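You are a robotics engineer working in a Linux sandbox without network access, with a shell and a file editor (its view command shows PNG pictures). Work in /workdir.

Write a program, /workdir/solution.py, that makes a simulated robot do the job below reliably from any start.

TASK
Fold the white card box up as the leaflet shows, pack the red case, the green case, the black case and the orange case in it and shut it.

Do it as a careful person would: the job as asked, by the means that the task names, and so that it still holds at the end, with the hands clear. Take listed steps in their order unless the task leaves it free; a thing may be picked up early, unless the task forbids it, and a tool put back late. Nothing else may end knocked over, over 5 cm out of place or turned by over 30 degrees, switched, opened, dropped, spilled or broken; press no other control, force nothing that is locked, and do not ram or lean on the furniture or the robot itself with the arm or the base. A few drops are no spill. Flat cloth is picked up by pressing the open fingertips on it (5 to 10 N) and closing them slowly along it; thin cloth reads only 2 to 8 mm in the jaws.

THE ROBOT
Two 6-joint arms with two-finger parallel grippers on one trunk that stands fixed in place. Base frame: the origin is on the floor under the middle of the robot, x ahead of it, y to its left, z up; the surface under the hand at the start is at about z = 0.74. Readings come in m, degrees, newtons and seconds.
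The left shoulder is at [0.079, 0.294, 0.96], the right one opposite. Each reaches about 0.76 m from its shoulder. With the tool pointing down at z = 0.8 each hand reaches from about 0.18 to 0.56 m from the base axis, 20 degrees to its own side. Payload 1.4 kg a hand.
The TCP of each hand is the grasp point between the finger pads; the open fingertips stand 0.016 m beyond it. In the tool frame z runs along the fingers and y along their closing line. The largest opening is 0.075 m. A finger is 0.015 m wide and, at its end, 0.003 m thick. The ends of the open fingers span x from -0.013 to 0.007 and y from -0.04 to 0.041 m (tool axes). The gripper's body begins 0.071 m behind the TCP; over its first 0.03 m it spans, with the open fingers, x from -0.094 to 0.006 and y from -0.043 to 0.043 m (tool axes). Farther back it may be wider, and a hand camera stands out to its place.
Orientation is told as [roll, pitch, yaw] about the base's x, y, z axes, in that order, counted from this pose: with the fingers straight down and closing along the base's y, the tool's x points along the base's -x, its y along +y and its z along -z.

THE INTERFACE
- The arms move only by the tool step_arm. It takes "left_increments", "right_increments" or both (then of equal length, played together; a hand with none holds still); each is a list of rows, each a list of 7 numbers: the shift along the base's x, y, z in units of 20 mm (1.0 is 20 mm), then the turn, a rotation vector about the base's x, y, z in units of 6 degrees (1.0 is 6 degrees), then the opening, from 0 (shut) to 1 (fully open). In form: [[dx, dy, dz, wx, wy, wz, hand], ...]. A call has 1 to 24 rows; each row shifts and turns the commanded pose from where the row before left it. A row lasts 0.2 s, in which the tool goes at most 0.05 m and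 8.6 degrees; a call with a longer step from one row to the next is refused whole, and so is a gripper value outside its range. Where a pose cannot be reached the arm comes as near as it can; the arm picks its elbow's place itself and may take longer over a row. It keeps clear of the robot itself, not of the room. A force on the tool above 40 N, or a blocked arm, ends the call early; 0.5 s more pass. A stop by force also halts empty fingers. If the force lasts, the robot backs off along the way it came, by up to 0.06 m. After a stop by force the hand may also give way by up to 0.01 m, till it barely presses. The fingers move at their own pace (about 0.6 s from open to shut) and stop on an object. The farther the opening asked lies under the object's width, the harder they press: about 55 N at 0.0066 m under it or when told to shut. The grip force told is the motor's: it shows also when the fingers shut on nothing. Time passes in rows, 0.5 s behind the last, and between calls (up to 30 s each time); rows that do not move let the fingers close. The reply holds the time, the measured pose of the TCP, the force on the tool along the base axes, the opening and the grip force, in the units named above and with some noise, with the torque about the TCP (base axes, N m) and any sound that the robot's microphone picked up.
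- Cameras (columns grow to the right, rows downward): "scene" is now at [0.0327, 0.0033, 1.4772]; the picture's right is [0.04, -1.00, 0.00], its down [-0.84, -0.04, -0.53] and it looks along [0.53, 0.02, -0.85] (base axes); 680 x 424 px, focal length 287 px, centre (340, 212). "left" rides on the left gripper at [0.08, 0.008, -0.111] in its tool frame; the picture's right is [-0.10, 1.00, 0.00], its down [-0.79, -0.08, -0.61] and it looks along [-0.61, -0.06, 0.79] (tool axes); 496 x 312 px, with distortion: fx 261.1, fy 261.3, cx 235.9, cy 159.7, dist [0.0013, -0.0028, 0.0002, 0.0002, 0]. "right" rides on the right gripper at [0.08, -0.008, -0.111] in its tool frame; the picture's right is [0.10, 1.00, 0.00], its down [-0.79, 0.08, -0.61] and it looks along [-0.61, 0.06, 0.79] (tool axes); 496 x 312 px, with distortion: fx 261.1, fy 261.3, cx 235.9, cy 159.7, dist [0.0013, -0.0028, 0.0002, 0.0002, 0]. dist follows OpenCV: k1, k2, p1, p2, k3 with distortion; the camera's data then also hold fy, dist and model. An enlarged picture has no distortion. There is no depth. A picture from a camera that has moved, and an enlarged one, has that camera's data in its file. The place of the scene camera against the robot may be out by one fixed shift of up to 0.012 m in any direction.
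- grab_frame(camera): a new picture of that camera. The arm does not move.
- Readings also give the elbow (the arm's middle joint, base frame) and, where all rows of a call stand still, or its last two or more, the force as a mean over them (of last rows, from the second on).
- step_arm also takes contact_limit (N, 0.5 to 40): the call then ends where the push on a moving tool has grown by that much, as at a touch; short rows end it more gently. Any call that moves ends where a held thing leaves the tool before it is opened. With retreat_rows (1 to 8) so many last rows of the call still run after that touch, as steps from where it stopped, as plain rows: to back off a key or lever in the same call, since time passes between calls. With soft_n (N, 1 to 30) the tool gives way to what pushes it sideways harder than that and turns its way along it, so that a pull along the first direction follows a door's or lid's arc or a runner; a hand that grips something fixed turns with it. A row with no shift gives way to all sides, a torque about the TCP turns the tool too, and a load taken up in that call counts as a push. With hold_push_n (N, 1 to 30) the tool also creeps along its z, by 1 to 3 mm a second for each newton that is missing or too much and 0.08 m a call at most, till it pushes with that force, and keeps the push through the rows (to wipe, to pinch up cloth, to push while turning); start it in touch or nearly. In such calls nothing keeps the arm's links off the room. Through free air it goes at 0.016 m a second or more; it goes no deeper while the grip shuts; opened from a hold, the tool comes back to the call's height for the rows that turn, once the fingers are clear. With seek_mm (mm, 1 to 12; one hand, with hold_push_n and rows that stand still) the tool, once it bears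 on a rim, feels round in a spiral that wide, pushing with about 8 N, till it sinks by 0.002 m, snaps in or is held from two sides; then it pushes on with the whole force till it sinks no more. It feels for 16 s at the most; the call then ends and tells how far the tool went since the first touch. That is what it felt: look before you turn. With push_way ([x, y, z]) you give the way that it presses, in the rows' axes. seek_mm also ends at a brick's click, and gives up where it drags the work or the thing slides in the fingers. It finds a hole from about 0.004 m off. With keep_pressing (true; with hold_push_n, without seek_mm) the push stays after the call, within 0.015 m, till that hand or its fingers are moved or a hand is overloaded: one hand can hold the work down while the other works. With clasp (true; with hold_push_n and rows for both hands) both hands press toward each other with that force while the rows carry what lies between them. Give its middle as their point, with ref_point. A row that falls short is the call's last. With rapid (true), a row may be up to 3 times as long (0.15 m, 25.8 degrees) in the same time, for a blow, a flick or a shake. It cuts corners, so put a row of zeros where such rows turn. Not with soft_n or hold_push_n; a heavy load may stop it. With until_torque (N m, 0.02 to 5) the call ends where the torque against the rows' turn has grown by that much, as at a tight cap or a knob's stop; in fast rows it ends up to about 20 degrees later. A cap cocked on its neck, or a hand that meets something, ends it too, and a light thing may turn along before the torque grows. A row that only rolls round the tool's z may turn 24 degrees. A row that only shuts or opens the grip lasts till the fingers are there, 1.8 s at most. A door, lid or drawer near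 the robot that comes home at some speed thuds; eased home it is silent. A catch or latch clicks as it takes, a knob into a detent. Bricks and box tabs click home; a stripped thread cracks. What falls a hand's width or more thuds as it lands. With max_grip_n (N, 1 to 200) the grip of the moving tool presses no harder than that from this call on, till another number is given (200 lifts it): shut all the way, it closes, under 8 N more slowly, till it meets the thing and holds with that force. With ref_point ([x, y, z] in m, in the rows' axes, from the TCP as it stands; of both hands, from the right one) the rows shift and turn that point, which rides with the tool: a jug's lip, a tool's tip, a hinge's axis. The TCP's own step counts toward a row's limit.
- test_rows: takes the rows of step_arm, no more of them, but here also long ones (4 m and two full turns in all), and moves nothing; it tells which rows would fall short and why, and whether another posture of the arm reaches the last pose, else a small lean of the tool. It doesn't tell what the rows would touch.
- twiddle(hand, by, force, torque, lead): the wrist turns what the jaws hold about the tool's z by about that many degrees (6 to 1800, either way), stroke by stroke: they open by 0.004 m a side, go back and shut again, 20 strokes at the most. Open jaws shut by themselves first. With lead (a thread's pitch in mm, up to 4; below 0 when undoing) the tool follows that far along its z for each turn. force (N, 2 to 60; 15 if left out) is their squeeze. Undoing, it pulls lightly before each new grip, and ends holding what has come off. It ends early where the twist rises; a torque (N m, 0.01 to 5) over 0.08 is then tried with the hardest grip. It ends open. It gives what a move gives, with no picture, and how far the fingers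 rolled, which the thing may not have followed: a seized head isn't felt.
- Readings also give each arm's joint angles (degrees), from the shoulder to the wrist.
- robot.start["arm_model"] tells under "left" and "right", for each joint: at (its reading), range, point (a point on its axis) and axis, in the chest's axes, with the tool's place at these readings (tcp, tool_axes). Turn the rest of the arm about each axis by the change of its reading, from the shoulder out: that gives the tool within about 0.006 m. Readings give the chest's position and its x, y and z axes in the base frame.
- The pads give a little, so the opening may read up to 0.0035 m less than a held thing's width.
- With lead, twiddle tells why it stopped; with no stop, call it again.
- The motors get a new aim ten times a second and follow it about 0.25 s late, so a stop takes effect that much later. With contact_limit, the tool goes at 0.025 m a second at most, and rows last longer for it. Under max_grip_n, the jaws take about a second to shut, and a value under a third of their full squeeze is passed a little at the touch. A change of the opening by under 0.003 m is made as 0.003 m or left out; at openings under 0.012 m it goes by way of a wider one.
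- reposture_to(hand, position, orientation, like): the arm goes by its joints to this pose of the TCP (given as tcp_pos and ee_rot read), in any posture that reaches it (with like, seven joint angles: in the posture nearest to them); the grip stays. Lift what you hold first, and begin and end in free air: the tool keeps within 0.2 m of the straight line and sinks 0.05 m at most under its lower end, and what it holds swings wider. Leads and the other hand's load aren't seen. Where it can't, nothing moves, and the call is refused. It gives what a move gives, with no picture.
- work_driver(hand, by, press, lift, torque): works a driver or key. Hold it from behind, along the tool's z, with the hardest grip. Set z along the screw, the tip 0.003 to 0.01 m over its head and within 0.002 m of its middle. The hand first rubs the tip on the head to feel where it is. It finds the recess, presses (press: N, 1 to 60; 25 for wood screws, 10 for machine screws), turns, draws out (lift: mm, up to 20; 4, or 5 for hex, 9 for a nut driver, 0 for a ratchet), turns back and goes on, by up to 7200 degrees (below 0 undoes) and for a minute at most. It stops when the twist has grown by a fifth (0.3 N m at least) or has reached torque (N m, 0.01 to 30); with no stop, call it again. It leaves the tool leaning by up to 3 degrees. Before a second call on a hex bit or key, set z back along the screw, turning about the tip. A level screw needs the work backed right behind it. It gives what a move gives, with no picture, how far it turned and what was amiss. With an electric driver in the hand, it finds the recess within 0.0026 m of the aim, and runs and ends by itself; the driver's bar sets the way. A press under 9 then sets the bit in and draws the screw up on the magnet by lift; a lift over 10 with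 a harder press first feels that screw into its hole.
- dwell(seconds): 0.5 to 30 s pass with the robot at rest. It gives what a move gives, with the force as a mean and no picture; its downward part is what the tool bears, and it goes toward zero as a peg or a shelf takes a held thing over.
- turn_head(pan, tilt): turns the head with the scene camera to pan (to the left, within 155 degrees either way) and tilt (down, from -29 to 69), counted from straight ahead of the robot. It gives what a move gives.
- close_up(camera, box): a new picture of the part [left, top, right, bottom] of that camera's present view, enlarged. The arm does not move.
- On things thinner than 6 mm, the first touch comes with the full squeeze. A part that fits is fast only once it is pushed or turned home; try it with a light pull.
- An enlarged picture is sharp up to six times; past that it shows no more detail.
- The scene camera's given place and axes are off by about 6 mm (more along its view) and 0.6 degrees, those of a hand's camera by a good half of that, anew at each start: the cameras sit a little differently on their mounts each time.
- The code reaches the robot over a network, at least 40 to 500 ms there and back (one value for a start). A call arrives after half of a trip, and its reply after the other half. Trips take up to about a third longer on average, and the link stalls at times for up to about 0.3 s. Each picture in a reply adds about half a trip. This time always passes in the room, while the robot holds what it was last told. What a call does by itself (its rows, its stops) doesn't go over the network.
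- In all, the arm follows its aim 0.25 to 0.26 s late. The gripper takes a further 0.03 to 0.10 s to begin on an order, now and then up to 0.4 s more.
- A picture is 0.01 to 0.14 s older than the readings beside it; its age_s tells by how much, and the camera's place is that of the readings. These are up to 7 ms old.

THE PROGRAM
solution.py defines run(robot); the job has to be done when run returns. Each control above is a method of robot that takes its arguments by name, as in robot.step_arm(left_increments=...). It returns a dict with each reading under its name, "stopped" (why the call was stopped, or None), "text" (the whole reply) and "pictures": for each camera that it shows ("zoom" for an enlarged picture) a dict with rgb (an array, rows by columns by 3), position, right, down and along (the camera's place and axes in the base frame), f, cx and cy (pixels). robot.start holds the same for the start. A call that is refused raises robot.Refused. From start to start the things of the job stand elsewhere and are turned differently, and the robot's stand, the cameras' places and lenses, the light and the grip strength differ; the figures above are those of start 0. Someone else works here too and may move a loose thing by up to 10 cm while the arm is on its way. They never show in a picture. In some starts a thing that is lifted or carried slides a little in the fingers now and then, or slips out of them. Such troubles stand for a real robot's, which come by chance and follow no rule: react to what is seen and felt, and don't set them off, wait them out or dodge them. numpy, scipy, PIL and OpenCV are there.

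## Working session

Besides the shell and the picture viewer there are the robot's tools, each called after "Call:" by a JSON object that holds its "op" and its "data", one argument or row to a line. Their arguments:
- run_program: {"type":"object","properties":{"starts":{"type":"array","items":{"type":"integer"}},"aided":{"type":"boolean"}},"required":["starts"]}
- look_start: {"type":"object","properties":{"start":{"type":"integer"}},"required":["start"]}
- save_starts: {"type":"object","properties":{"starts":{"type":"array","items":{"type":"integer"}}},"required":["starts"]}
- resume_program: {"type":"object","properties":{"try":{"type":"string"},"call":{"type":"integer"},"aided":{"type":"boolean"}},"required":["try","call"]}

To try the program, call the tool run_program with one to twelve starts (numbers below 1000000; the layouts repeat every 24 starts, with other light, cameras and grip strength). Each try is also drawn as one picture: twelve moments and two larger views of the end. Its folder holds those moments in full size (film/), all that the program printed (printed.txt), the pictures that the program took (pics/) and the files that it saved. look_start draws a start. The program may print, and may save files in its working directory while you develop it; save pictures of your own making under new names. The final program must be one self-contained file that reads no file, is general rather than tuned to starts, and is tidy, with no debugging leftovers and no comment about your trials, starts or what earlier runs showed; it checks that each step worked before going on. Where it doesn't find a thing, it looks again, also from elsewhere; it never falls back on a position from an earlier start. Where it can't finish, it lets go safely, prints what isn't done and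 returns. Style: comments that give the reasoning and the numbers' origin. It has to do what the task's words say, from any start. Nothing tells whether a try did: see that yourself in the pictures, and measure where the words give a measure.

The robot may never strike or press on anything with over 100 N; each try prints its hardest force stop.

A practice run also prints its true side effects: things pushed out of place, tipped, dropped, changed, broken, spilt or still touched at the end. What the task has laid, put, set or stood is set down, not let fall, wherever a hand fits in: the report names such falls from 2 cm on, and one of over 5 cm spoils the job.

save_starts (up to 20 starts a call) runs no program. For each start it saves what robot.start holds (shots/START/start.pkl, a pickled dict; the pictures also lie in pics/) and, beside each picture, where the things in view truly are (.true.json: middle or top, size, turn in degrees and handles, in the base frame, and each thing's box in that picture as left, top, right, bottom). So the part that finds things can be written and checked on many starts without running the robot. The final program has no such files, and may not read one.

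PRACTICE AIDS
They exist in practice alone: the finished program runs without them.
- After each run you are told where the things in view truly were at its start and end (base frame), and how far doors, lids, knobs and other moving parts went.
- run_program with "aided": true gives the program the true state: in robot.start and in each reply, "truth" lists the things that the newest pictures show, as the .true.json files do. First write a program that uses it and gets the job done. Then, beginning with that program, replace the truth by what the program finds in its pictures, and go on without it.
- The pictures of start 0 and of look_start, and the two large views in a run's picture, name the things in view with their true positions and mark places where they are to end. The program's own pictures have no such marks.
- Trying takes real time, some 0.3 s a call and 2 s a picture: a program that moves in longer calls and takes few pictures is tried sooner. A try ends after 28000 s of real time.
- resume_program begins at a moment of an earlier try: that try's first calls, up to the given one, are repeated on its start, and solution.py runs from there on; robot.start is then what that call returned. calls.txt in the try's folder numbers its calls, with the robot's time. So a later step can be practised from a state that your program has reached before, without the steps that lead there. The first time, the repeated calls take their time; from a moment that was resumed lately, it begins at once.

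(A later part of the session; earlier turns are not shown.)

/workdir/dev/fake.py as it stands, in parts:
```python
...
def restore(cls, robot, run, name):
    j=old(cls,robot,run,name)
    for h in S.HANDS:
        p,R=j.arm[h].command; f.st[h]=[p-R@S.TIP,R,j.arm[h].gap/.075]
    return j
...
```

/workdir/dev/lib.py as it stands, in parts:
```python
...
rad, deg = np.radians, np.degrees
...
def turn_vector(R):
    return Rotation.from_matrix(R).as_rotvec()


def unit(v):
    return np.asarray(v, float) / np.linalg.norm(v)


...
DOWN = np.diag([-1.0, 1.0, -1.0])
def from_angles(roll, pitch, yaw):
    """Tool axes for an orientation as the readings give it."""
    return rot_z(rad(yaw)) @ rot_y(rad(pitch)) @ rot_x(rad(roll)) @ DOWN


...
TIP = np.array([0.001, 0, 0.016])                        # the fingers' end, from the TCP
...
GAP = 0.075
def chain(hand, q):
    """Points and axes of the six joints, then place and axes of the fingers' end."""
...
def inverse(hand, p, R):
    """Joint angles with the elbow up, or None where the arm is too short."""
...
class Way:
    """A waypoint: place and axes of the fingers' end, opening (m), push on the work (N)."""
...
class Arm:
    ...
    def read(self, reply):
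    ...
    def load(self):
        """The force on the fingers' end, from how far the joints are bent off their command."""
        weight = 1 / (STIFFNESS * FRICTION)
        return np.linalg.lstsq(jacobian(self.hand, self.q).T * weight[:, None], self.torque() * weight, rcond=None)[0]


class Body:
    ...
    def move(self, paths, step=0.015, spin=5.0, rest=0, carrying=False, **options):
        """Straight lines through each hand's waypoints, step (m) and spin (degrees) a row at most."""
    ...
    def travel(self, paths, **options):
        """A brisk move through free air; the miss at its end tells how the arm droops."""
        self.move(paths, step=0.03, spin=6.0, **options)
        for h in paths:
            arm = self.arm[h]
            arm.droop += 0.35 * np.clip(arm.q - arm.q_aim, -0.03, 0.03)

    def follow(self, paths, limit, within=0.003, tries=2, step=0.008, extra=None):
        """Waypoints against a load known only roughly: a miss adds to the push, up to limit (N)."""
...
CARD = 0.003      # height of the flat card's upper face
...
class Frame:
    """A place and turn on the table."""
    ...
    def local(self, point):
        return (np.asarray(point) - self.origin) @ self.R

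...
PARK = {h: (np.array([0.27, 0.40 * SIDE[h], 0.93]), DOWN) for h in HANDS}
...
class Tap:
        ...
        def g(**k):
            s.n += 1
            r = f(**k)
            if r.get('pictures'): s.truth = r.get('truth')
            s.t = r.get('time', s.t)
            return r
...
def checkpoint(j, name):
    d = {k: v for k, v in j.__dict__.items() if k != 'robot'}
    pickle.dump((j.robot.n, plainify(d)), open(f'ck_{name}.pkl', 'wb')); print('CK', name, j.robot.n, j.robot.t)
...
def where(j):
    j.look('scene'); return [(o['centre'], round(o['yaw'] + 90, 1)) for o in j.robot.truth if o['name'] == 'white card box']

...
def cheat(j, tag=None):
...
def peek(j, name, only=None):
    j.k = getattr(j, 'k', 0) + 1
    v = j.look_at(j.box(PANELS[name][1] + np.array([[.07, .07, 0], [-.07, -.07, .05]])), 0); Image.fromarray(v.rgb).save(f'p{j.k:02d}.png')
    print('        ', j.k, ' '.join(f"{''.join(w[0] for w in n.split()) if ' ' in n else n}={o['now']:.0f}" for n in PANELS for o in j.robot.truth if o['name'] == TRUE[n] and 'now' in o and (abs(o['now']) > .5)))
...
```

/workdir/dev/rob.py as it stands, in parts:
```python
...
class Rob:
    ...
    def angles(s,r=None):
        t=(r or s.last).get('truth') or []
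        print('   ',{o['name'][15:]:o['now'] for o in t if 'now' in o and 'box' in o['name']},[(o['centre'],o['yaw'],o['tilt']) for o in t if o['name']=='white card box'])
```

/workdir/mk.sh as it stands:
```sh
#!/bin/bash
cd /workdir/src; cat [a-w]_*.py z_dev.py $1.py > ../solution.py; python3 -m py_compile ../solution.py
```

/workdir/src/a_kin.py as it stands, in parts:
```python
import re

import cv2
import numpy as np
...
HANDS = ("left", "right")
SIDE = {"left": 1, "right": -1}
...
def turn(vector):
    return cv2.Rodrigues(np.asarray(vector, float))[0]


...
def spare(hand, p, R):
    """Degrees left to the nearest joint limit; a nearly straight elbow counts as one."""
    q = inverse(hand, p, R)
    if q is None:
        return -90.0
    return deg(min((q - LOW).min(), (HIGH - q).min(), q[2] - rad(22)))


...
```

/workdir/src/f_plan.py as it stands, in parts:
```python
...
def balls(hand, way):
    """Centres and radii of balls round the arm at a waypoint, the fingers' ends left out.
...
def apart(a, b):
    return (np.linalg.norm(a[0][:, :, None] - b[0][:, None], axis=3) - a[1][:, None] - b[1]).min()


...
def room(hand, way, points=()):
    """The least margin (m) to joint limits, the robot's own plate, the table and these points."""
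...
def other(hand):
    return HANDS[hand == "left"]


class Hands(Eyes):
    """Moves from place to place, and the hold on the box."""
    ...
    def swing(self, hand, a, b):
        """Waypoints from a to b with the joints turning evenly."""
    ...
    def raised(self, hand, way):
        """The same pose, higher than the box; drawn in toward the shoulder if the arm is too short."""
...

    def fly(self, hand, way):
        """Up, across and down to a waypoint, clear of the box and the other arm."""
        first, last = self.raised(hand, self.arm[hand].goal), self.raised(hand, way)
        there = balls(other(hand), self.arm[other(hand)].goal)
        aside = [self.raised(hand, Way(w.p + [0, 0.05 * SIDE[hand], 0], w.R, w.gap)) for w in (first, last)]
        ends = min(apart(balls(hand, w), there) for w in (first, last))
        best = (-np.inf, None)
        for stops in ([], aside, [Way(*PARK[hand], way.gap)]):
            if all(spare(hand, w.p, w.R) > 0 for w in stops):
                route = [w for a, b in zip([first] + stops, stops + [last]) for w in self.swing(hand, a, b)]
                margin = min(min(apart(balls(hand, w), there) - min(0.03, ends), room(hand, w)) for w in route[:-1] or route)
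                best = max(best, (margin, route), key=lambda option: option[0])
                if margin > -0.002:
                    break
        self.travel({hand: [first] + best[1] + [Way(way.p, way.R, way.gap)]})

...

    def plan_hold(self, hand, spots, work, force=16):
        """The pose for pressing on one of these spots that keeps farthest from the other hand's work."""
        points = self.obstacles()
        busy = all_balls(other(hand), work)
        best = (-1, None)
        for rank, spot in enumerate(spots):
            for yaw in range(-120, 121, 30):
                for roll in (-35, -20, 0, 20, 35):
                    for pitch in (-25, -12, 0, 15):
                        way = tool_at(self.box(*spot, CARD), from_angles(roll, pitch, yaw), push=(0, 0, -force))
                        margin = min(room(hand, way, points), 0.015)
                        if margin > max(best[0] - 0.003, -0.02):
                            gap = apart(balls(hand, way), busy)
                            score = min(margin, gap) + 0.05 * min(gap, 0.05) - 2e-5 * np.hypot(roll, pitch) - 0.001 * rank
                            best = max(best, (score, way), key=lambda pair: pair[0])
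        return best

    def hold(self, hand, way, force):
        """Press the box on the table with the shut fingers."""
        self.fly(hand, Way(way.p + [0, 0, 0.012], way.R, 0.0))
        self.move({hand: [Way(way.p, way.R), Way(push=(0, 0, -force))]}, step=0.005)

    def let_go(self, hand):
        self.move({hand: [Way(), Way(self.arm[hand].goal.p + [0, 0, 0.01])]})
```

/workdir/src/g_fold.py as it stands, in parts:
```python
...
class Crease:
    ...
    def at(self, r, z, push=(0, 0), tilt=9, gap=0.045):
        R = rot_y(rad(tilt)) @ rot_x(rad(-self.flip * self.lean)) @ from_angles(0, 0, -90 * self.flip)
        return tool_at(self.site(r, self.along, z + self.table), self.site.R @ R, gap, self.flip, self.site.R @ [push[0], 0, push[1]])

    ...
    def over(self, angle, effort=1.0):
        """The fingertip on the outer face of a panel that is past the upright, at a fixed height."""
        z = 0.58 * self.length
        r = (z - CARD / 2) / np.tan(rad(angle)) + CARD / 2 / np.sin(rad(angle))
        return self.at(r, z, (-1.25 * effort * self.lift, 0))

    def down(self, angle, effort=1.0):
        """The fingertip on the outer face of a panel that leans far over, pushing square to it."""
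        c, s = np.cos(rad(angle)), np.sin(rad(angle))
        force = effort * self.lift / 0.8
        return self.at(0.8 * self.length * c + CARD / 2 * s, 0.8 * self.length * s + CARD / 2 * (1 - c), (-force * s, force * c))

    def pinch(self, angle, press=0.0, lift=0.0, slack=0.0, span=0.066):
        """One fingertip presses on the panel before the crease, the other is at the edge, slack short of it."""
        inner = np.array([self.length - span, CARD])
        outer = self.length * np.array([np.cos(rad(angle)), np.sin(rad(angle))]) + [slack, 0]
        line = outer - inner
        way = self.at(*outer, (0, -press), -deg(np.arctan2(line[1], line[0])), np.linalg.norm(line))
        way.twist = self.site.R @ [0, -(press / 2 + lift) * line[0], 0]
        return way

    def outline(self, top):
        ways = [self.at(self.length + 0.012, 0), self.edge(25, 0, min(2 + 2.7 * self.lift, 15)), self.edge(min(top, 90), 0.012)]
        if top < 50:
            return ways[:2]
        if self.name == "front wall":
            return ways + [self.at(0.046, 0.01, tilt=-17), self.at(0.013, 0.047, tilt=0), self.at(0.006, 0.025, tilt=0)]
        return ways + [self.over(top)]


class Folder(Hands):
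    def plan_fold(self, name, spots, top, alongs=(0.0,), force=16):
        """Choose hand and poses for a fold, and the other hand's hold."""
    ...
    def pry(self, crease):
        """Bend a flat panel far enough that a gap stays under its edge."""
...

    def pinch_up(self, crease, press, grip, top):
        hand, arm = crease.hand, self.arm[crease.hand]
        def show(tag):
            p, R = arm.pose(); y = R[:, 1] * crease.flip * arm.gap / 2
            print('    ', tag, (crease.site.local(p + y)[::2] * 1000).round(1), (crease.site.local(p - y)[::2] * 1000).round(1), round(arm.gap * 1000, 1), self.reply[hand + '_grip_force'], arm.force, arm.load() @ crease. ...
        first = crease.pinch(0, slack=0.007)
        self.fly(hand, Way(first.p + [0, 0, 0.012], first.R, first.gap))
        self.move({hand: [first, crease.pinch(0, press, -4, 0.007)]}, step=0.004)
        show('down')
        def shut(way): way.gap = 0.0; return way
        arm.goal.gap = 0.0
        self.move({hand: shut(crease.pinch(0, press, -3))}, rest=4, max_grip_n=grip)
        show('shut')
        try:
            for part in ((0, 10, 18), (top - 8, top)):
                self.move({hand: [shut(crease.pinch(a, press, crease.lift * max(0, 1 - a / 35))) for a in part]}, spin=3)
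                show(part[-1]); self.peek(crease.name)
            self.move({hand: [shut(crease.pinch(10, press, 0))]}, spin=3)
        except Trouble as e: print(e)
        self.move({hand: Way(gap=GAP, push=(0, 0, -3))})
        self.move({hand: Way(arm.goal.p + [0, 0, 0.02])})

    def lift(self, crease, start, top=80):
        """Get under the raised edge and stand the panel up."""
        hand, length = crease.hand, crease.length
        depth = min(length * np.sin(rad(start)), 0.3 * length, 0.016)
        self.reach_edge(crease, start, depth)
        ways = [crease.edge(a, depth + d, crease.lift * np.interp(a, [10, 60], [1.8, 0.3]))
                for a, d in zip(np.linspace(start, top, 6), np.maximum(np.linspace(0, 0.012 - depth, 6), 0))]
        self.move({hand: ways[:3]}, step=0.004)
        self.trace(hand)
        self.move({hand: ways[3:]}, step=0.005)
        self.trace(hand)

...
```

View /workdir/pics/m.png

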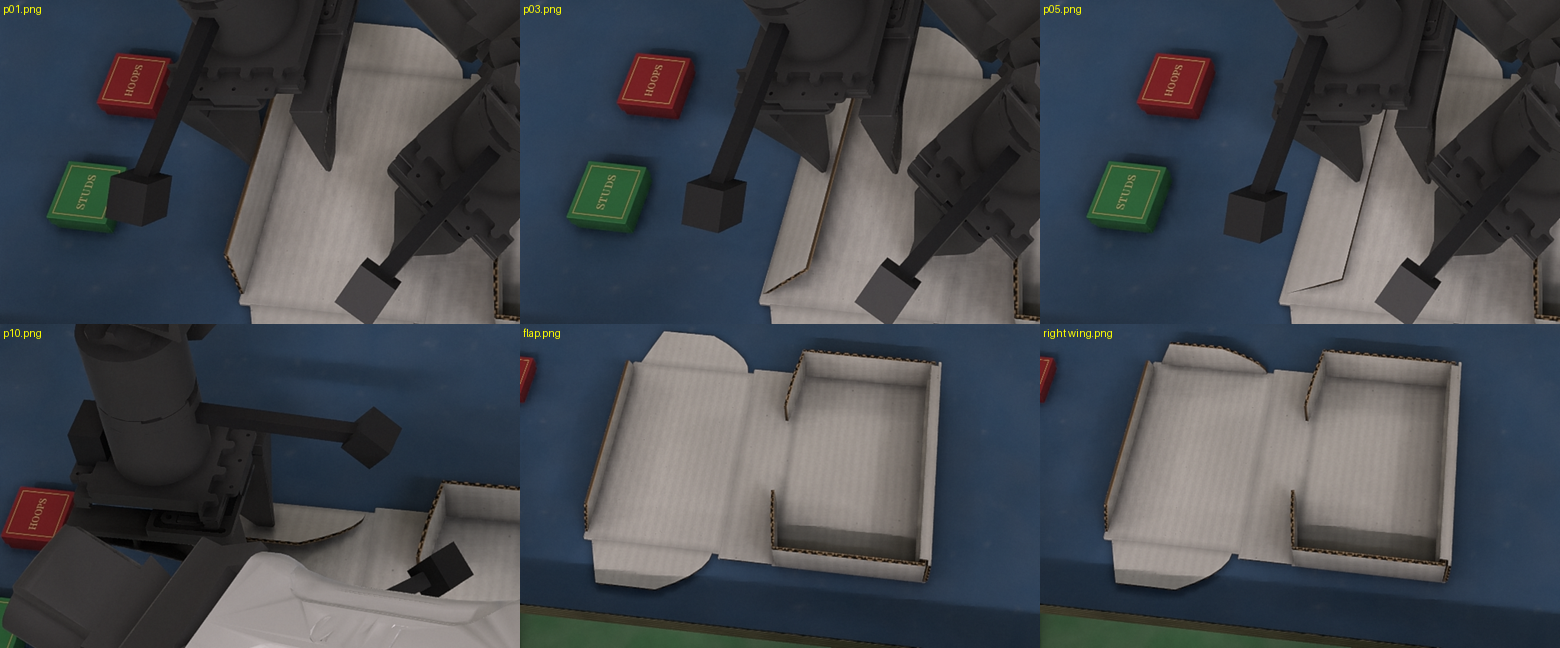

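```bash
cd /workdir && python3 - <<'E'
s=open('src/f_plan.py').read()
a=s.index("    def fly(self, hand, way):"); b=s.index("    def plan_hold")
s=s[:a]+'''    def routes(self, hand, start, end):
        """Ways up, across and down: direct, drawn aside, and by the parking place."""
        first, last = self.raised(hand, start), self.raised(hand, end)
        aside = [self.raised(hand, Way(w.p + [0, 0.06 * SIDE[hand], 0], w.R, w.gap)) for w in (first, last)]
        for stops in ([], aside, [Way(*PARK[hand], end.gap)]):
            if all(spare(hand, w.p, w.R) > 0 for w in stops):
                across = [w for a, b in zip([first] + stops, stops + [last]) for w in self.swing(hand, a, b)]
                yield [first] + across + [Way(end.p, end.R, end.gap)]

    def plan_flight(self, ends, starts=None):
        """Margin and paths that take one hand or both to their waypoints, together or in turn."""
        starts = {h: self.arm[h].goal for h in HANDS} | (starts or {})
        options = {h: self.routes(h, starts[h], ends[h]) if h in ends else [[starts[h]]] for h in HANDS}
        options = {h: [(r, [balls(h, w) for w in r], min([room(h, w) for w in r[1:-2]] + [0.03])) for r in o] for h, o in options.items()}
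        best = (-np.inf, None)
        for (left, left_balls, left_room), (right, right_balls, right_room) in product(*options.values()):
            n, m = len(left), len(right)
            orders = [(np.linspace(0, n - 1, max(n, m)).round(), np.linspace(0, m - 1, max(n, m)).round()),
                      (np.arange(n + m - 1), np.arange(n + m - 1) - n + 1), (np.arange(n + m - 1) - m + 1, np.arange(n + m - 1))]
            for i, k in orders[:3 if len(ends) == 2 else 1]:
                i, k = np.clip(i, 0, n - 1).astype(int), np.clip(k, 0, m - 1).astype(int)
                gaps = [apart(left_balls[a], right_balls[b]) for a, b in zip(i, k)]
                margin = min(min(gaps) + max(0, 0.012 - min(gaps[0], gaps[-1])), left_room + 0.012, right_room + 0.012, 0.012)
                if margin > best[0] + 1e-4:
                    paths = {"left": [left[a] for a in i], "right": [right[b] for b in k]}
                    best = (margin, {h: paths[h] for h in ends})
                if margin > 0.011:
                    return best
        return best

    def fly(self, ends):
        margin, paths = self.plan_flight(ends)
        print('   fly', round(margin * 1000), len(list(paths.values())[0]))
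        self.travel(paths)

    def park(self, hands=HANDS):
        """Hands out of the head camera's way."""
        ends = {h: Way(*PARK[h], self.arm[h].goal.gap) for h in hands if np.linalg.norm(self.arm[h].goal.p - PARK[h][0]) > 0.01}
        if ends:
            self.fly(ends)

'''+s[b:]
s=s.replace('''        self.fly(hand, Way(way.p + [0, 0, 0.012], way.R, 0.0))
        self.move({hand: [Way(way.p, way.R), Way(push=(0, 0, -force))]}, step=0.005)''','''        self.fly({hand: Way(way.p + [0, 0, 0.012], way.R, 0.0), **({other(hand): work} if work else {})})
        self.move({hand: [Way(way.p, way.R), way]}, step=0.005)''').replace("def hold(self, hand, way, force):","def hold(self, hand, way, work=None):")
open('src/f_plan.py','w').write(s)
import re
for f in ('g_fold','h_ears','i_carry','j_wall'):
    s=open(f'src/{f}.py').read()
    s=re.sub(r'self\.fly\(hand, (.*)\)\n', r'self.fly({hand: \1})\n', s)
    open(f'src/{f}.py','w').write(s)
s=open('src/a_kin.py').read()
s=s.replace("import re\n","import re\nfrom itertools import product\n")
open('src/a_kin.py','w').write(s)
s=open('src/g_fold.py').read()
s=s.replace("        self.fly({hand: crease.at(r + 0.012, z + 0.010)})\n","")
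s=s.replace('''        force = effort * self.lift / 0.8
        return self.at(0.8 * self.length * c + CARD / 2 * s, 0.8 * self.length * s + CARD / 2 * (1 - c), (-force * s, force * c))''','''        force, reach = effort * self.lift / 0.62, 0.62 * self.length
        return self.at(reach * c + CARD / 2 * s, reach * s + CARD / 2 * (1 - c), (-force * s, force * c))''')
a=s.index("    def pinch(self, angle, press=0.0"); b=s.index("    def outline(self")
s=s[:a]+s[b:]
a=s.index("    def pinch_up("); b=s.index("    def lift(self")
s=s[:a]+s[b:]
open('src/g_fold.py','w').write(s)
E
cat > src/x1.py <<'E'
def run(robot):
    j = restore(Roller, robot, 48, 'wall'); j.k = 0
    j.angles.update({'flap': 6, 'left wing': 5, 'right wing': 2})
    for name, spots in (('right wing', [(.135, 0.03), (.135, 0), (.17, .03)]), ('left wing', [(.135, -0.03), (.135, 0), (.17, -.03)]), ('flap', [(.13, 0), (.13, .04), (.13, -.04)])):
        score, c, hold = j.plan_fold(name, spots, 135, force=22)
        print(name, score, c.hand, c.flip, c.lean, j.box.local(hold.p), hold.R[:, 2])
        j.hold(other(c.hand), hold, c.at(c.length + .012, .010))
        j.pry(c); j.peek(name)
        j.lift(c, 12); j.peek(name)
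        j.follow({c.hand: [c.over(a) for a in (105,)] + [c.down(a) for a in (135, 160)]}, 2.5 * c.lift, step=0.005, tries=1); j.peek(name)
        j.move({c.hand: [c.down(178, 1.6)]}, step=0.003); j.peek(name)
        j.move({c.hand: [c.down(160, .7), c.down(130, .4), c.over(100, 0.1), c.over(60, 0)]}, step=0.003); j.peek(name)
        j.let_go(other(c.hand)); j.angles[name] = 95; j.park(); cheat(j, name)
    checkpoint(j, 'wings')
E
./mk.sh x1 && python3 dev/fake.py | grep -v '^    '
```

```text
right wing 0.028316322134839037 left -1 0 [0.13 0.03 0.  ] [ 0.3   0.17 -0.94]
   fly 12 32
  pry 11.387448680351909 -0.07215236831847882 [-75.46   3.22] [ 0.19 -0.26  0.02]
   fly 12 56
left wing 0.025138032827234223 left 1 0 [ 0.13 -0.04  0.  ] [ 0.17  0.57 -0.8 ]
   fly 12 35
  pry 11.387448680351909 -1.8175456197329076 [-81.41  40.76] [-1.57  0.75 -2.17]
   fly 12 34
flap 0.026267794092266584 left 1 0 [0.13 0.05 0.  ] [-0.04  0.42 -0.91]
   fly 12 29
  pry 15 -4.22243259113686 [-40.54   7.94] [-0.91  0.15 -1.26]
   fly 12 29
CK wings 368 155.10000000000002
```

Call:
{"op": "resume_program", "data": {
  "try": "048_start11",
  "call": 305,
  "aided": true
}}

```text
start 11: the program crashed; ended at 666 s after 28 calls; force stops 0; side effects: none; picture: runs/053_start11/film.png
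truly, at the start (base frame, m): white card box middle [0.408, -0.022, 0.741], turned -95.0 degrees; red case middle [0.374, 0.252, 0.749], turned 41.0 degrees; white card box inside top [0.41, -0.022, 0.743], turned -95.0 degrees; green case middle [0.328, 0.166, 0.749], turned -9.0 degrees; black case middle [0.371, -0.205, 0.749], turned 134.0 degrees; orange case middle [0.516, -0.233, 0.749], turned -113.0 degrees; white card box left front ear middle [0.332, 0.093, 0.741], turned to -0.0 degrees (shut 90.0, open 0.0); white card box left side middle [0.417, 0.086, 0.741], turned to 0.0 degrees (shut 90.0, open 0.0); white card box wall top middle [0.3, -0.013, 0.741], turned to -0.0 degrees (shut 90.0, open 0.0); white card box right front ear middle [0.315, -0.123, 0.741], turned to -0.0 degrees (shut 90.0, open 0.0); white card box front wall middle [0.325, -0.015, 0.741], turned to -0.0 degrees (shut 90.0, open 0.0); white card box inner wall middle [0.276, -0.011, 0.741], turned to 0.0 degrees (shut 90.0, open 0.0); white card box right side middle [0.4, -0.13, 0.741], turned to 0.0 degrees (shut 90.0, open 0.0); white card box left back ear middle [0.499, 0.079, 0.741], turned to 0.0 degrees (shut 90.0, open 0.0); slim brass core middle [0.34, -0.33, 0.751], turned -90.0 degrees; white card box back wall middle [0.491, -0.028, 0.741], turned to -0.0 degrees (shut 90.0, open 0.0)
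truly, at the end (base frame, m): white card box middle [0.357, 0.03, 0.742], turned 0.0 degrees; red case middle [0.408, 0.354, 0.749], turned -1.0 degrees; white card box inside top [0.357, 0.031, 0.743], turned 0.0 degrees; green case middle [0.329, 0.357, 0.749], turned -1.0 degrees; black case middle [0.269, -0.268, 0.749], turned -1.0 degrees; orange case middle [0.516, -0.233, 0.749], turned -113.0 degrees; white card box lid middle [0.358, 0.191, 0.741], turned to 0.0 degrees (shut 90.0, open 0.0); white card box left back ear middle [0.294, 0.092, 0.763], turned to 80.2 degrees (shut 90.0, open 0.0); white card box back wall middle [0.357, 0.113, 0.742], turned to -0.1 degrees (shut 90.0, open 0.0); white card box left lid wing middle [0.26, 0.194, 0.743], turned to 5.0 degrees (shut 90.0, open 0.0); white card box right back ear middle [0.42, 0.092, 0.763], turned to 79.2 degrees (shut 90.0, open 0.0); white card box lid flap middle [0.358, 0.264, 0.743], turned to 6.3 degrees (shut 90.0, open 0.0); white card box right lid wing middle [0.439, 0.193, 0.757], turned to 94.0 degrees (shut 90.0, open 0.0); white card box left side middle [0.27, 0.03, 0.763], turned to 88.7 degrees (shut 90.0, open 0.0); white card box right side middle [0.444, 0.029, 0.763], turned to 88.7 degrees (shut 90.0, open 0.0); white card box wall top middle [0.357, -0.029, 0.785], turned to 81.5 degrees (shut 90.0, open 0.0)
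truly, parts that move: white card box left front ear turns from 90 (shut) to 0 (open) degrees: -0 at the start, -0 to -0 on the way, -0 at the end; white card box left side turns from 90 (shut) to 0 (open) degrees: 0 at the start, 0 to 88.7 on the way, 88.7 at the end; white card box wall top turns from 90 (shut) to 0 (open) degrees: -0 at the start, -0 to 81.6 on the way, 81.5 at the end; white card box right front ear turns from 90 (shut) to 0 (open) degrees: -0 at the start, -0 to 89.5 on the way, 89.5 at the end; white card box front wall turns from 90 (shut) to 0 (open) degrees: -0 at the start, -0 to 89.4 on the way, 89.4 at the end; white card box inner wall turns from 90 (shut) to 0 (open) degrees: 0 at the start, 0 to 97.4 on the way, 97.4 at the end; white card box right side turns from 90 (shut) to 0 (open) degrees: 0 at the start, 0 to 88.7 on the way, 88.7 at the end; white card box left back ear turns from 90 (shut) to 0 (open) degrees: 0 at the start, 0 to 80.2 on the way, 80.2 at the end
right wing 0.028316322134839037 left -1 0 [0.13 0.03 0.  ] [ 0.3   0.17 -0.94]
   fly 12 32
  pry 11.387448680351909 -0.3481418955687543 [37.59 -2.22] [12.03 -0.41  0.4 ]
      12 [37.28  7.21] 12 [12.29  0.04 -0.91]
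      18 [35.78  8.4 ] 14 [12.35 -0.22 -0.64]
      24 [36.2   8.68] 15 [12.37 -0.32  0.14]
      30 [34.41 11.79] 20 [12.16 -0.4   1.1 ]
      36 [31.41 14.99] 26 [11.75 -0.54  1.6 ]
         1 iw=97 flap=6 ls=89 lbe=80 lw=5 rs=89 rbe=79 rw=14
    l [174. -88.  13.] miss [ 1. -1. -3.] push [0.  4.5 0.5] load [-0.  -4.7 -0.6] 45.4
    l [174. -76.  24.] miss [ 1. -9. -1.] push [ 0.   3.1 -0.5] load [ 0.2 -3.9  1.3] 45.4
         2 iw=97 flap=6 ls=89 lbe=80 lw=5 rs=89 rbe=79 rw=64
    l [174. -59.  26.] miss [ 1. -2.  4.] push [0.  4.3 0. ] load [ 0.3 -4.7  1.8] 45.4
    l [174. -41.  15.] miss [ 1.  5. -5.] push [-0.4  4.1 -5.3] load [-0.3 -4.   2.7] 45.4
    l [174. -37.  10.] miss [ 1.  4. -3.] push [-0.1  1.7 -4.7] load [-0.1 -1.5  4. ] 45.0
         3 iw=97 flap=6 ls=89 lbe=80 lw=5 rs=89 rbe=79 rw=162
         4 iw=97 flap=6 ls=89 lbe=80 lw=5 rs=89 rbe=79 rw=172
         5 iw=97 flap=6 ls=89 lbe=80 lw=5 rs=89 rbe=79 rw=94
   fly 12 56
Traceback (most recent call last):
  File "solution.py", line 1308, in run
    j.let_go(other(c.hand)); j.angles[name] = 95; j.park(); cheat(j, name)
                                                  ~~~~~~^^
  File "solution.py", line 827, in park
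    self.fly(ends)
    ~~~~~~~~^^^^^^
  File "solution.py", line 821, in fly
    self.travel(paths)
    ~~~~~~~~~~~^^^^^^^
  File "solution.py", line 291, in travel
    self.move(paths, step=0.03, spin=6.0, **options)
    ~~~~~~~~~^^^^^^^^^^^^^^^^^^^^^^^^^^^^^^^^^^^^^^^
  File "solution.py", line 281, in move
    done = self.send({h: [self.arm[h].row(g) for g in goals[h]] for h in paths}, **options)
  File "solution.py", line 255, in send
    raise Trouble(f"a move was cut short: {stop}")
<run_path>.Trouble: a move was cut short: left hand out of reach, approached as far as the arm can: row 16 (row 16: the arm would meet the other arm; short by 0.004 m and 1.0 degrees)
```

```bash
cd /workdir && cat > src/x2.py <<'E'
def run(robot):
    rng = np.random.default_rng(1)
    j = Hands(robot)
    j.box = Frame(.4, 0, 0)
    j.travel({h: Way(np.array([.33, .2 * SIDE[h], .88]), DOWN) for h in HANDS})
    out = []
    def row(a, b, gap):
        return [*(((b[0] - b[1] @ TIP) - (a[0] - a[1] @ TIP)) / .02).tolist(), *(deg(turn_vector(b[1] @ a[1].T)) / 6).tolist(), gap / GAP]
    while len(out) < 700:
        c = np.array([rng.uniform(.27, .46), rng.uniform(-.12, .12), .80])
        W_ = {}
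        for h in HANDS:
            R = from_angles(SIDE[h] * -rng.uniform(-15, 38), rng.uniform(-30, 25), rng.uniform(-150, 150))
            W_[h] = Way(c + [rng.uniform(-.07, .07), SIDE[h] * rng.uniform(0, .03), rng.uniform(-.035, .035)], R, rng.choice([0, .045, .045, .07]))
        h = HANDS[rng.integers(2)]; o = other(h)
        d = unit([rng.uniform(-.8, .8), SIDE[h], rng.uniform(-.2, .5)])
        ws = [Way(W_[h].p + d * t, W_[h].R, W_[h].gap) for t in np.arange(.2, -.05, -.004)]
        if spare(o, W_[o].p, W_[o].R) < 3 or room(o, W_[o]) < 0: continue
        ws = [w for w in ws if spare(h, w.p, w.R) > 3]
        if len(ws) < 23: continue
        B = balls(o, W_[o]); g = np.array([apart(balls(h, w), B) for w in ws])
        k = np.nonzero(g < 0.055)[0]
        if not len(k) or k[0] == 0 or k[0] + 22 > len(ws) or g[k[0]:k[0] + 22].min() > -.005: continue
        ws = ws[k[0]:k[0] + 22]
        if min(room(h, w) for w in ws[::7]) < 0: continue
        rows = {h: [row(j.arm[h].command, (ws[0].p, ws[0].R), ws[0].gap)] + [row((a.p, a.R), (b.p, b.R), b.gap) for a, b in zip(ws, ws[1:])],
                o: [row(j.arm[o].command, (W_[o].p, W_[o].R), W_[o].gap)] + [[0] * 6 + [W_[o].gap / GAP]] * 21}
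        r = robot.test_rows(**{k + '_increments': v for k, v in rows.items()})
        if len(out) < 6: print(r['text'], g[k[0]:k[0] + 22].round(3))
        out.append(dict(h=h, ways=[(w.p, w.R, w.gap) for w in ws], o=(W_[o].p, W_[o].R, W_[o].gap), text=r['text']))
        if len(out) % 50 == 0: pickle.dump(out, open('probe.pkl', 'wb'))
E
sed -i 's/len(out) < 700/len(out) < 50/' src/x2.py; ./mk.sh x2
```

```text
(no output)
```

Call:
{"op": "run_program", "data": {
  "starts": [11],
  "aided": true
}}

```text
start 11: the program ran to its end; ended at 11 s after 51 calls; force stops 0; side effects: none; picture: runs/054_start11/film.png
truly, at the start (base frame, m): white card box middle [0.408, -0.022, 0.741], turned -95.0 degrees; red case middle [0.374, 0.252, 0.749], turned 41.0 degrees; white card box inside top [0.41, -0.022, 0.743], turned -95.0 degrees; green case middle [0.328, 0.166, 0.749], turned -9.0 degrees; black case middle [0.371, -0.205, 0.749], turned 134.0 degrees; orange case middle [0.516, -0.233, 0.749], turned -113.0 degrees; white card box left front ear middle [0.332, 0.093, 0.741], turned to -0.0 degrees (shut 90.0, open 0.0); white card box left side middle [0.417, 0.086, 0.741], turned to 0.0 degrees (shut 90.0, open 0.0); white card box wall top middle [0.3, -0.013, 0.741], turned to -0.0 degrees (shut 90.0, open 0.0); white card box right front ear middle [0.315, -0.123, 0.741], turned to -0.0 degrees (shut 90.0, open 0.0); white card box front wall middle [0.325, -0.015, 0.741], turned to -0.0 degrees (shut 90.0, open 0.0); white card box inner wall middle [0.276, -0.011, 0.741], turned to 0.0 degrees (shut 90.0, open 0.0); white card box right side middle [0.4, -0.13, 0.741], turned to 0.0 degrees (shut 90.0, open 0.0);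 white card box left back ear middle [0.499, 0.079, 0.741], turned to 0.0 degrees (shut 90.0, open 0.0); slim brass core middle [0.34, -0.33, 0.751], turned -90.0 degrees; white card box back wall middle [0.491, -0.028, 0.741], turned to -0.0 degrees (shut 90.0, open 0.0)
truly, at the end (base frame, m): white card box middle [0.408, -0.022, 0.741], turned -95.0 degrees; red case middle [0.374, 0.252, 0.749], turned 41.0 degrees; white card box inside top [0.41, -0.022, 0.743], turned -95.0 degrees; green case middle [0.328, 0.166, 0.749], turned -9.0 degrees; black case middle [0.371, -0.205, 0.749], turned 134.0 degrees; orange case middle [0.516, -0.233, 0.749], turned -113.0 degrees; white card box right front ear middle [0.315, -0.123, 0.741], turned to -0.0 degrees (shut 90.0, open 0.0); white card box right side middle [0.4, -0.13, 0.741], turned to 0.0 degrees (shut 90.0, open 0.0); white card box left front ear middle [0.332, 0.093, 0.741], turned to -0.0 degrees (shut 90.0, open 0.0); slim brass core middle [0.34, -0.33, 0.751], turned -90.0 degrees; white card box left side middle [0.417, 0.086, 0.741], turned to 0.0 degrees (shut 90.0, open 0.0); white card box right back ear middle [0.482, -0.136, 0.741], turned to 0.0 degrees (shut 90.0, open 0.0); white card box front wall middle [0.325, -0.015, 0.741], turned to -0.0 degrees (shut 90.0, open 0.0); stout brass core middle [0.34, -0.39, 0.751], turned -90.0 degrees; yellow mould half middle [0.43, -0.36, 0.748], turned -90.0 degrees; white card box wall top middle [0.3, -0.013, 0.741], turned to -0.0 degrees (shut 90.0, open 0.0)
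truly, parts that move: white card box left front ear turns from 90 (shut) to 0 (open) degrees: -0 at the start, -0 to -0 on the way, -0 at the end; white card box left side turns from 90 (shut) to 0 (open) degrees: 0 at the start, 0 to 0 on the way, 0 at the end; white card box wall top turns from 90 (shut) to 0 (open) degrees: -0 at the start, -0 to -0 on the way, -0 at the end; white card box right front ear turns from 90 (shut) to 0 (open) degrees: -0 at the start, -0 to -0 on the way, -0 at the end; white card box front wall turns from 90 (shut) to 0 (open) degrees: -0 at the start, -0 to -0 on the way, -0 at the end; white card box inner wall turns from 90 (shut) to 0 (open) degrees: 0 at the start, 0 to 0 on the way, 0 at the end; white card box right side turns from 90 (shut) to 0 (open) degrees: 0 at the start, 0 to 0 on the way, 0 at the end; white card box left back ear turns from 90 (shut) to 0 (open) degrees: 0 at the start, 0 to 0 on the way, 0 at the end
every row is in reach [ 0.05  0.05  0.04  0.04  0.04  0.03  0.03  0.03  0.02  0.02  0.01  0.01  0.01  0.   -0.   -0.   -0.01 -0.01 -0.01 -0.02 -0.02 -0.02]
right hand would fall short: row 8, 9, 10, 11, 12, 13, 14, 15, 16, 17, 18, 19, 20, 21, 22 (row 8: the arm would meet the other arm; short by 0.005 m and 0.0 degrees; another posture of the arm reaches the last pose) [ 0.05  0.05  0.04  0.04  0.04  0.03  0.03  0.03  0.02  0.02  0.02  0.01  0.01  0.01  0.   -0.   -0.01 -0.01 -0.01 -0.01 -0.02 -0.02]
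right hand would fall short: row 1, 2, 3, 4, 5, 6, 7, 8, 9, 10, 11, 12, 13, 14, 15, 16, 17, 18, 19, 20, 21, 22 (row 1: the arm would meet the robot's body; short by 0.029 m and 16.0 degrees; no clear posture reaches the last pose from here; it does with the tool turned by [14.0, 1.0, -6.0] degrees about the base axes) [ 0.05  0.05  0.05  0.04  0.04  0.04  0.03  0.03  0.02  0.02  0.01  0.01  0.01  0.    0.   -0.   -0.01 -0.01 -0.01 -0.02 -0.02 -0.03]
right hand would fall short: row 4, 5, 6, 7, 8, 9, 10, 11, 12, 13, 14, 15, 16, 17, 18, 19, 20, 21, 22 (row 4: the arm would meet the other arm; short by 0.006 m and 0.0 degrees; no clear posture reaches the last pose from here; it does with the tool turned by [11.0, -9.0, 6.0] degrees about the base axes) [ 0.05  0.05  0.04  0.04  0.04  0.03  0.03  0.03  0.02  0.02  0.01  0.01  0.01  0.   -0.   -0.   -0.01 -0.01 -0.01 -0.02 -0.02 -0.03]
left hand would fall short: row 6, 7, 8, 9, 10, 11, 12, 13, 14, 15, 16, 17, 18, 19, 20, 21, 22 (row 6: the arm would meet the other arm; short by 0.007 m and 0.0 degrees; another posture of the arm reaches the last pose) [ 0.05  0.05  0.05  0.04  0.04  0.04  0.03  0.03  0.02  0.02  0.01  0.01  0.01  0.   -0.   -0.01 -0.01 -0.01 -0.02 -0.02 -0.03 -0.03]
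every row is in reach [ 0.05  0.05  0.04  0.04  0.04  0.03  0.03  0.03  0.02  0.02  0.01  0.01  0.01  0.   -0.   -0.01 -0.01 -0.01 -0.02 -0.02 -0.02 -0.03]
```

```bash
cd /workdir && sed -i 's/len(out) < 50:/len(out) < 1500:/; s/if len(out) < 6: print.*/pass/; s/g < 0.055/g < 0.062/; s/np.arange(.2, -.05, -.004)/np.arange(.25, -.05, -.005)/' src/x2.py; ./mk.sh x2
```

```text
(no output)
```

Call:
{"op": "run_program", "data": {
  "starts": [11],
  "aided": true
}}

```text
start 11: the program ran to its end; ended at 278 s after 1501 calls; force stops 0; side effects: none; picture: runs/055_start11/film.png
truly, at the start (base frame, m): white card box middle [0.408, -0.022, 0.741], turned -95.0 degrees; red case middle [0.374, 0.252, 0.749], turned 41.0 degrees; white card box inside top [0.41, -0.022, 0.743], turned -95.0 degrees; green case middle [0.328, 0.166, 0.749], turned -9.0 degrees; black case middle [0.371, -0.205, 0.749], turned 134.0 degrees; orange case middle [0.516, -0.233, 0.749], turned -113.0 degrees; white card box left front ear middle [0.332, 0.093, 0.741], turned to -0.0 degrees (shut 90.0, open 0.0); white card box left side middle [0.417, 0.086, 0.741], turned to 0.0 degrees (shut 90.0, open 0.0); white card box wall top middle [0.3, -0.013, 0.741], turned to -0.0 degrees (shut 90.0, open 0.0); white card box right front ear middle [0.315, -0.123, 0.741], turned to -0.0 degrees (shut 90.0, open 0.0); white card box front wall middle [0.325, -0.015, 0.741], turned to -0.0 degrees (shut 90.0, open 0.0); white card box inner wall middle [0.276, -0.011, 0.741], turned to 0.0 degrees (shut 90.0, open 0.0); white card box right side middle [0.4, -0.13, 0.741], turned to 0.0 degrees (shut 90.0, open 0.0); white card box left back ear middle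 [0.499, 0.079, 0.741], turned to 0.0 degrees (shut 90.0, open 0.0); slim brass core middle [0.34, -0.33, 0.751], turned -90.0 degrees; white card box back wall middle [0.491, -0.028, 0.741], turned to -0.0 degrees (shut 90.0, open 0.0)
truly, at the end (base frame, m): white card box middle [0.408, -0.022, 0.741], turned -95.0 degrees; red case middle [0.374, 0.252, 0.749], turned 41.0 degrees; white card box inside top [0.41, -0.022, 0.743], turned -95.0 degrees; green case middle [0.328, 0.166, 0.749], turned -9.0 degrees; black case middle [0.371, -0.205, 0.749], turned 134.0 degrees; orange case middle [0.516, -0.233, 0.749], turned -113.0 degrees; white card box right front ear middle [0.315, -0.123, 0.741], turned to -0.0 degrees (shut 90.0, open 0.0); white card box right side middle [0.4, -0.13, 0.741], turned to 0.0 degrees (shut 90.0, open 0.0); white card box left front ear middle [0.332, 0.093, 0.741], turned to -0.0 degrees (shut 90.0, open 0.0); slim brass core middle [0.34, -0.33, 0.751], turned -90.0 degrees; white card box left side middle [0.417, 0.086, 0.741], turned to 0.0 degrees (shut 90.0, open 0.0); white card box right back ear middle [0.482, -0.136, 0.741], turned to 0.0 degrees (shut 90.0, open 0.0); white card box front wall middle [0.325, -0.015, 0.741], turned to -0.0 degrees (shut 90.0, open 0.0); stout brass core middle [0.34, -0.39, 0.751], turned -90.0 degrees; yellow mould half middle [0.43, -0.36, 0.748], turned -90.0 degrees; white card box wall top middle [0.3, -0.013, 0.741], turned to -0.0 degrees (shut 90.0, open 0.0)
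truly, parts that move: white card box left front ear turns from 90 (shut) to 0 (open) degrees: -0 at the start, -0 to -0 on the way, -0 at the end; white card box left side turns from 90 (shut) to 0 (open) degrees: 0 at the start, 0 to 0 on the way, 0 at the end; white card box wall top turns from 90 (shut) to 0 (open) degrees: -0 at the start, -0 to -0 on the way, -0 at the end; white card box right front ear turns from 90 (shut) to 0 (open) degrees: -0 at the start, -0 to -0 on the way, -0 at the end; white card box front wall turns from 90 (shut) to 0 (open) degrees: -0 at the start, -0 to -0 on the way, -0 at the end; white card box inner wall turns from 90 (shut) to 0 (open) degrees: 0 at the start, 0 to 0 on the way, 0 at the end; white card box right side turns from 90 (shut) to 0 (open) degrees: 0 at the start, 0 to 0 on the way, 0 at the end; white card box left back ear turns from 90 (shut) to 0 (open) degrees: 0 at the start, 0 to 0 on the way, 0 at the end
```

```bash
cd /workdir && ./mk.sh x0 && cp solution.py dev/lib.py && cat > dev/t_probe.py <<'E'
import sys, pickle, re, collections; sys.path.insert(0,'/workdir/dev')
from lib import *
D=pickle.load(open('/workdir/runs/055_start11/probe.pkl','rb'))
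S=[]; cnt=collections.Counter()
for d in D:
    t=d['text']
    m=re.findall(r'(left|right) hand would fall short: .*?\(row (\d+): (.*?);',t)
    h=d['h']; o=other(h)
    if not m: cnt['free']+=1; S.append((h,d['ways'][-1],d['o'],1)); continue
    k=min(int(x[1]) for x in m); why=[x[2] for x in m if int(x[1])==k][0]
    cnt[(why,k==1)]+=1
    if 'other arm' in why and k>1:
        a,b=d['ways'][k-2],d['ways'][k-1]
        S.append((h,((a[0]+b[0])/2,a[1],a[2]),d['o'],0))
print(cnt)
g=np.array([apart(balls(h,Way(*a)),balls(other(h),Way(*b))) for h,a,b,f in S]); F=np.array([s[3] for s in S])
print(np.percentile(g[F==0],[1,5,25,50,75,95,99])*1000, np.percentile(g[F==1],[1,5,25,50,75,95,99])*1000)
c=collections.defaultdict(list)
for (h,a,b,f),gg in zip(S,g):
    if f: continue
    A,B=balls(h,Way(*a)),balls(other(h),Way(*b))
    M=np.linalg.norm(A[0][0][:,None]-B[0][0],axis=2)-A[1][:,None]-B[1]
    i,k=np.unravel_index(M.argmin(),M.shape); c[tuple(sorted((int(i),int(k))))].append(gg*1000)
for k,v in sorted(c.items(),key=lambda kv:-len(kv[1]))[:30]: print(k,len(v),np.percentile(v,[10,50,90]).round())
pickle.dump(S,open('/workdir/dev/probe_s.pkl','wb'))
E
python3 dev/t_probe.py
```

```text
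Counter({('the arm would meet the other arm', False): 913, 'free': 547, ('the arm would meet the other arm', True): 22, ("the arm would meet the robot's body", True): 17, ("the arm would meet the robot's body", False): 1})
[-36.07 -26.85  -8.76   8.4   27.43  47.53  55.14] [-44.58 -41.4  -32.53 -23.7  -14.46  -7.22  -5.64]
(0, 0) 122 [-16.  14.  38.]
(0, 9) 104 [-13.   9.  33.]
(0, 6) 89 [-15.  11.  37.]
(0, 2) 81 [-31.  -4.  32.]
(0, 8) 45 [-23.   4.  33.]
(0, 5) 44 [-17.  11.  34.]
(2, 18) 42 [-21.   7.  52.]
(6, 9) 28 [-22.   9.  23.]
(5, 9) 25 [-24. -10.  23.]
(0, 18) 25 [26. 38. 54.]
(6, 8) 24 [-32. -11.  29.]
(5, 8) 19 [-31. -13.  -1.]
(8, 9) 19 [-23.  -3.  26.]
(6, 6) 18 [-19.   5.  45.]
(2, 17) 14 [-9.  2. 43.]
(1, 2) 14 [-23. -12.   0.]
(16, 16) 13 [32. 38. 50.]
(9, 9) 12 [-29.   1.  35.]
(2, 6) 11 [-24.  -0.  23.]
(5, 6) 10 [-14.  13.  40.]
(2, 9) 10 [-19.  -1.  31.]
(2, 8) 10 [-25.  -5.  29.]
(2, 5) 9 [-12.   8.  30.]
(8, 8) 8 [-26.  -7.   8.]
(16, 17) 8 [20. 30. 47.]
(6, 18) 8 [22. 31. 48.]
(2, 2) 8 [-2.  9. 49.]
(15, 16) 7 [19. 31. 41.]
(0, 4) 6 [-11.  -3.  15.]
(0, 16) 6 [25. 33. 51.]
```

```bash
cd /workdir && cat > dev/t_probe2.py <<'E'
import sys, pickle; sys.path.insert(0,'/workdir/dev')
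from lib import *
from scipy.optimize import minimize
S=pickle.load(open('/workdir/dev/probe_s.pkl','rb'))
F=np.array([s[3] for s in S])
def geo(h,w):
    q=inverse(h,w[0],w[1]); J,_,p,R=chain(h,q)
    links=[J[a]+t*(J[a+1]-J[a]) for a,ts in ((1,(.6,)),(2,(0,.2,.4,.6,.8)),(3,(0,.5,1))) for t in ts]
    return p*1000,R,np.array(links)*1000,w[2]*500
G=[[geo(h,a) for h,a,b,f in S],[geo(other(h),b) for h,a,b,f in S]]
P=[np.array([g[0] for g in X]) for X in G]; RR=[np.array([g[1] for g in X]) for X in G]; L=[np.array([g[2] for g in X]) for X in G]; GG=[np.array([g[3] for g in X]) for X in G]
N=len(S); ar=np.arange(N)
def model(x,K,tau):
    T=x[:5*K].reshape(K,5); lr=x[5*K:]
    C=[];
    for s in (0,1):
        loc=np.concatenate([np.stack([np.broadcast_to(T[:,0],(N,K)),sg*(T[:,1]+T[:,4]/20*GG[s][:,None]),np.broadcast_to(T[:,2],(N,K))],-1) for sg in (1,-1)],1)
        C.append(np.concatenate([P[s][:,None]+np.einsum('nij,nkj->nki',RR[s],loc),L[s]],1))
    r=np.r_[T[:,3],T[:,3],lr]
    d=C[0][:,:,None]-C[1][:,None]; n=np.sqrt((d*d).sum(-1)); M=n-r[:,None]-r
    m=M.min((1,2)); w=np.exp(-(M-m[:,None,None])/tau); w/=w.sum((1,2),keepdims=True)
    e=np.where(F==1,np.minimum(m-2.5,0),m)
    loss=(np.sqrt(e*e+9)-3).sum(); ge=e/np.sqrt(e*e+9)
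    W=w*ge[:,None,None]; u=d/n[...,None]
    gC=[np.einsum('nab,nabi->nai',W,u),-np.einsum('nab,nabi->nbi',W,u)]
    gr=-(W.sum((0,2))+W.sum((0,1)))
    gT=np.zeros((K,5))
    for s in (0,1):
        gl=np.einsum('nij,nki->nkj',RR[s],gC[s][:,:2*K]); a,b=gl[:,:K],gl[:,K:]
        gT[:,0]+=(a+b)[...,0].sum(0); gT[:,2]+=(a+b)[...,2].sum(0); gy=(a-b)[...,1]
        gT[:,1]+=gy.sum(0); gT[:,4]+=(gy*GG[s][:,None]/20).sum(0)
    gT[:,3]=gr[:K]+gr[K:2*K]
    return loss,np.r_[gT.ravel(),gr[2*K:]],e
rng=np.random.default_rng(int(sys.argv[1]))
for K in (3,5,7):
    T=np.array([(-45,5,-112,50,0),(80,2,-127,28,0),(-10,5,-30,25,0),(-45,5,-160,40,0),(-22,8,-65,30,0),(30,3,-125,20,0),(-70,10,-100,30,0)],float)[:K]
    x=np.r_[(T+rng.normal(0,4,T.shape)).ravel(),np.full(9,50.)]; m=v=0
    for it in range(500):
        l,g,e=model(x,K,max(.5,5*(1-it/350)))
        m=.9*m+.1*g; v=.99*v+.01*g*g; x=x-1.2*(1-it/520)*m/(np.sqrt(v/(1-.99**(it+1)))+1e-6)
    print(K,round(l),np.percentile(e[F==0],[1,5,25,50,75,95,99]).round(1),(e[F==1]<-5).mean().round(2)); print(x[:5*K].reshape(K,5).round(),x[5*K:].round(),flush=True)
E
timeout 560 python3 dev/t_probe2.py 0
```

```text
3 7324 [-25.  -15.3  -5.3   0.9   9.1  24.4  36.1] 0.12
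[[ -79.  -26.  -93.    8.   -4.]
 [ 132.    0. -125.  -21.    0.]
 [ -32.  -87.    1.   13.  -10.]] [23. 67. 31. 17. 21. 63. 41. 67. 67.]
5 6334 [-24.4 -16.   -5.    0.9   7.2  19.6  27.2] 0.12
[[-102.   19. -139.    9.    4.]
 [ 106.    0. -133.    2.    0.]
 [   1.  -53.  -30.   17.  -48.]
 [ -54.   52. -178.   21.    2.]
 [ -90.  -40.  -79.    9.   -7.]] [27. 67. 31. 16. 21. 58. 37. 65. 40.]
7 7203 [-25.  -15.8  -4.6   1.2   8.   24.3  39.3] 0.11
[[ -22.    3. -140.   28.   -3.]
 [  97.   -0. -108.   -2.    0.]
 [ -54.   64.  -34.    9.   -4.]
 [ -48.   -0. -181.   27.   -8.]
 [  16.  -33.  -45.    8.  -12.]
 [  -9.   19.  -88.    1.   17.]
 [ -89.   18. -107.    8.    4.]] [24. 66. 31. 14. 13. 62. 39. 66. 66.]
```

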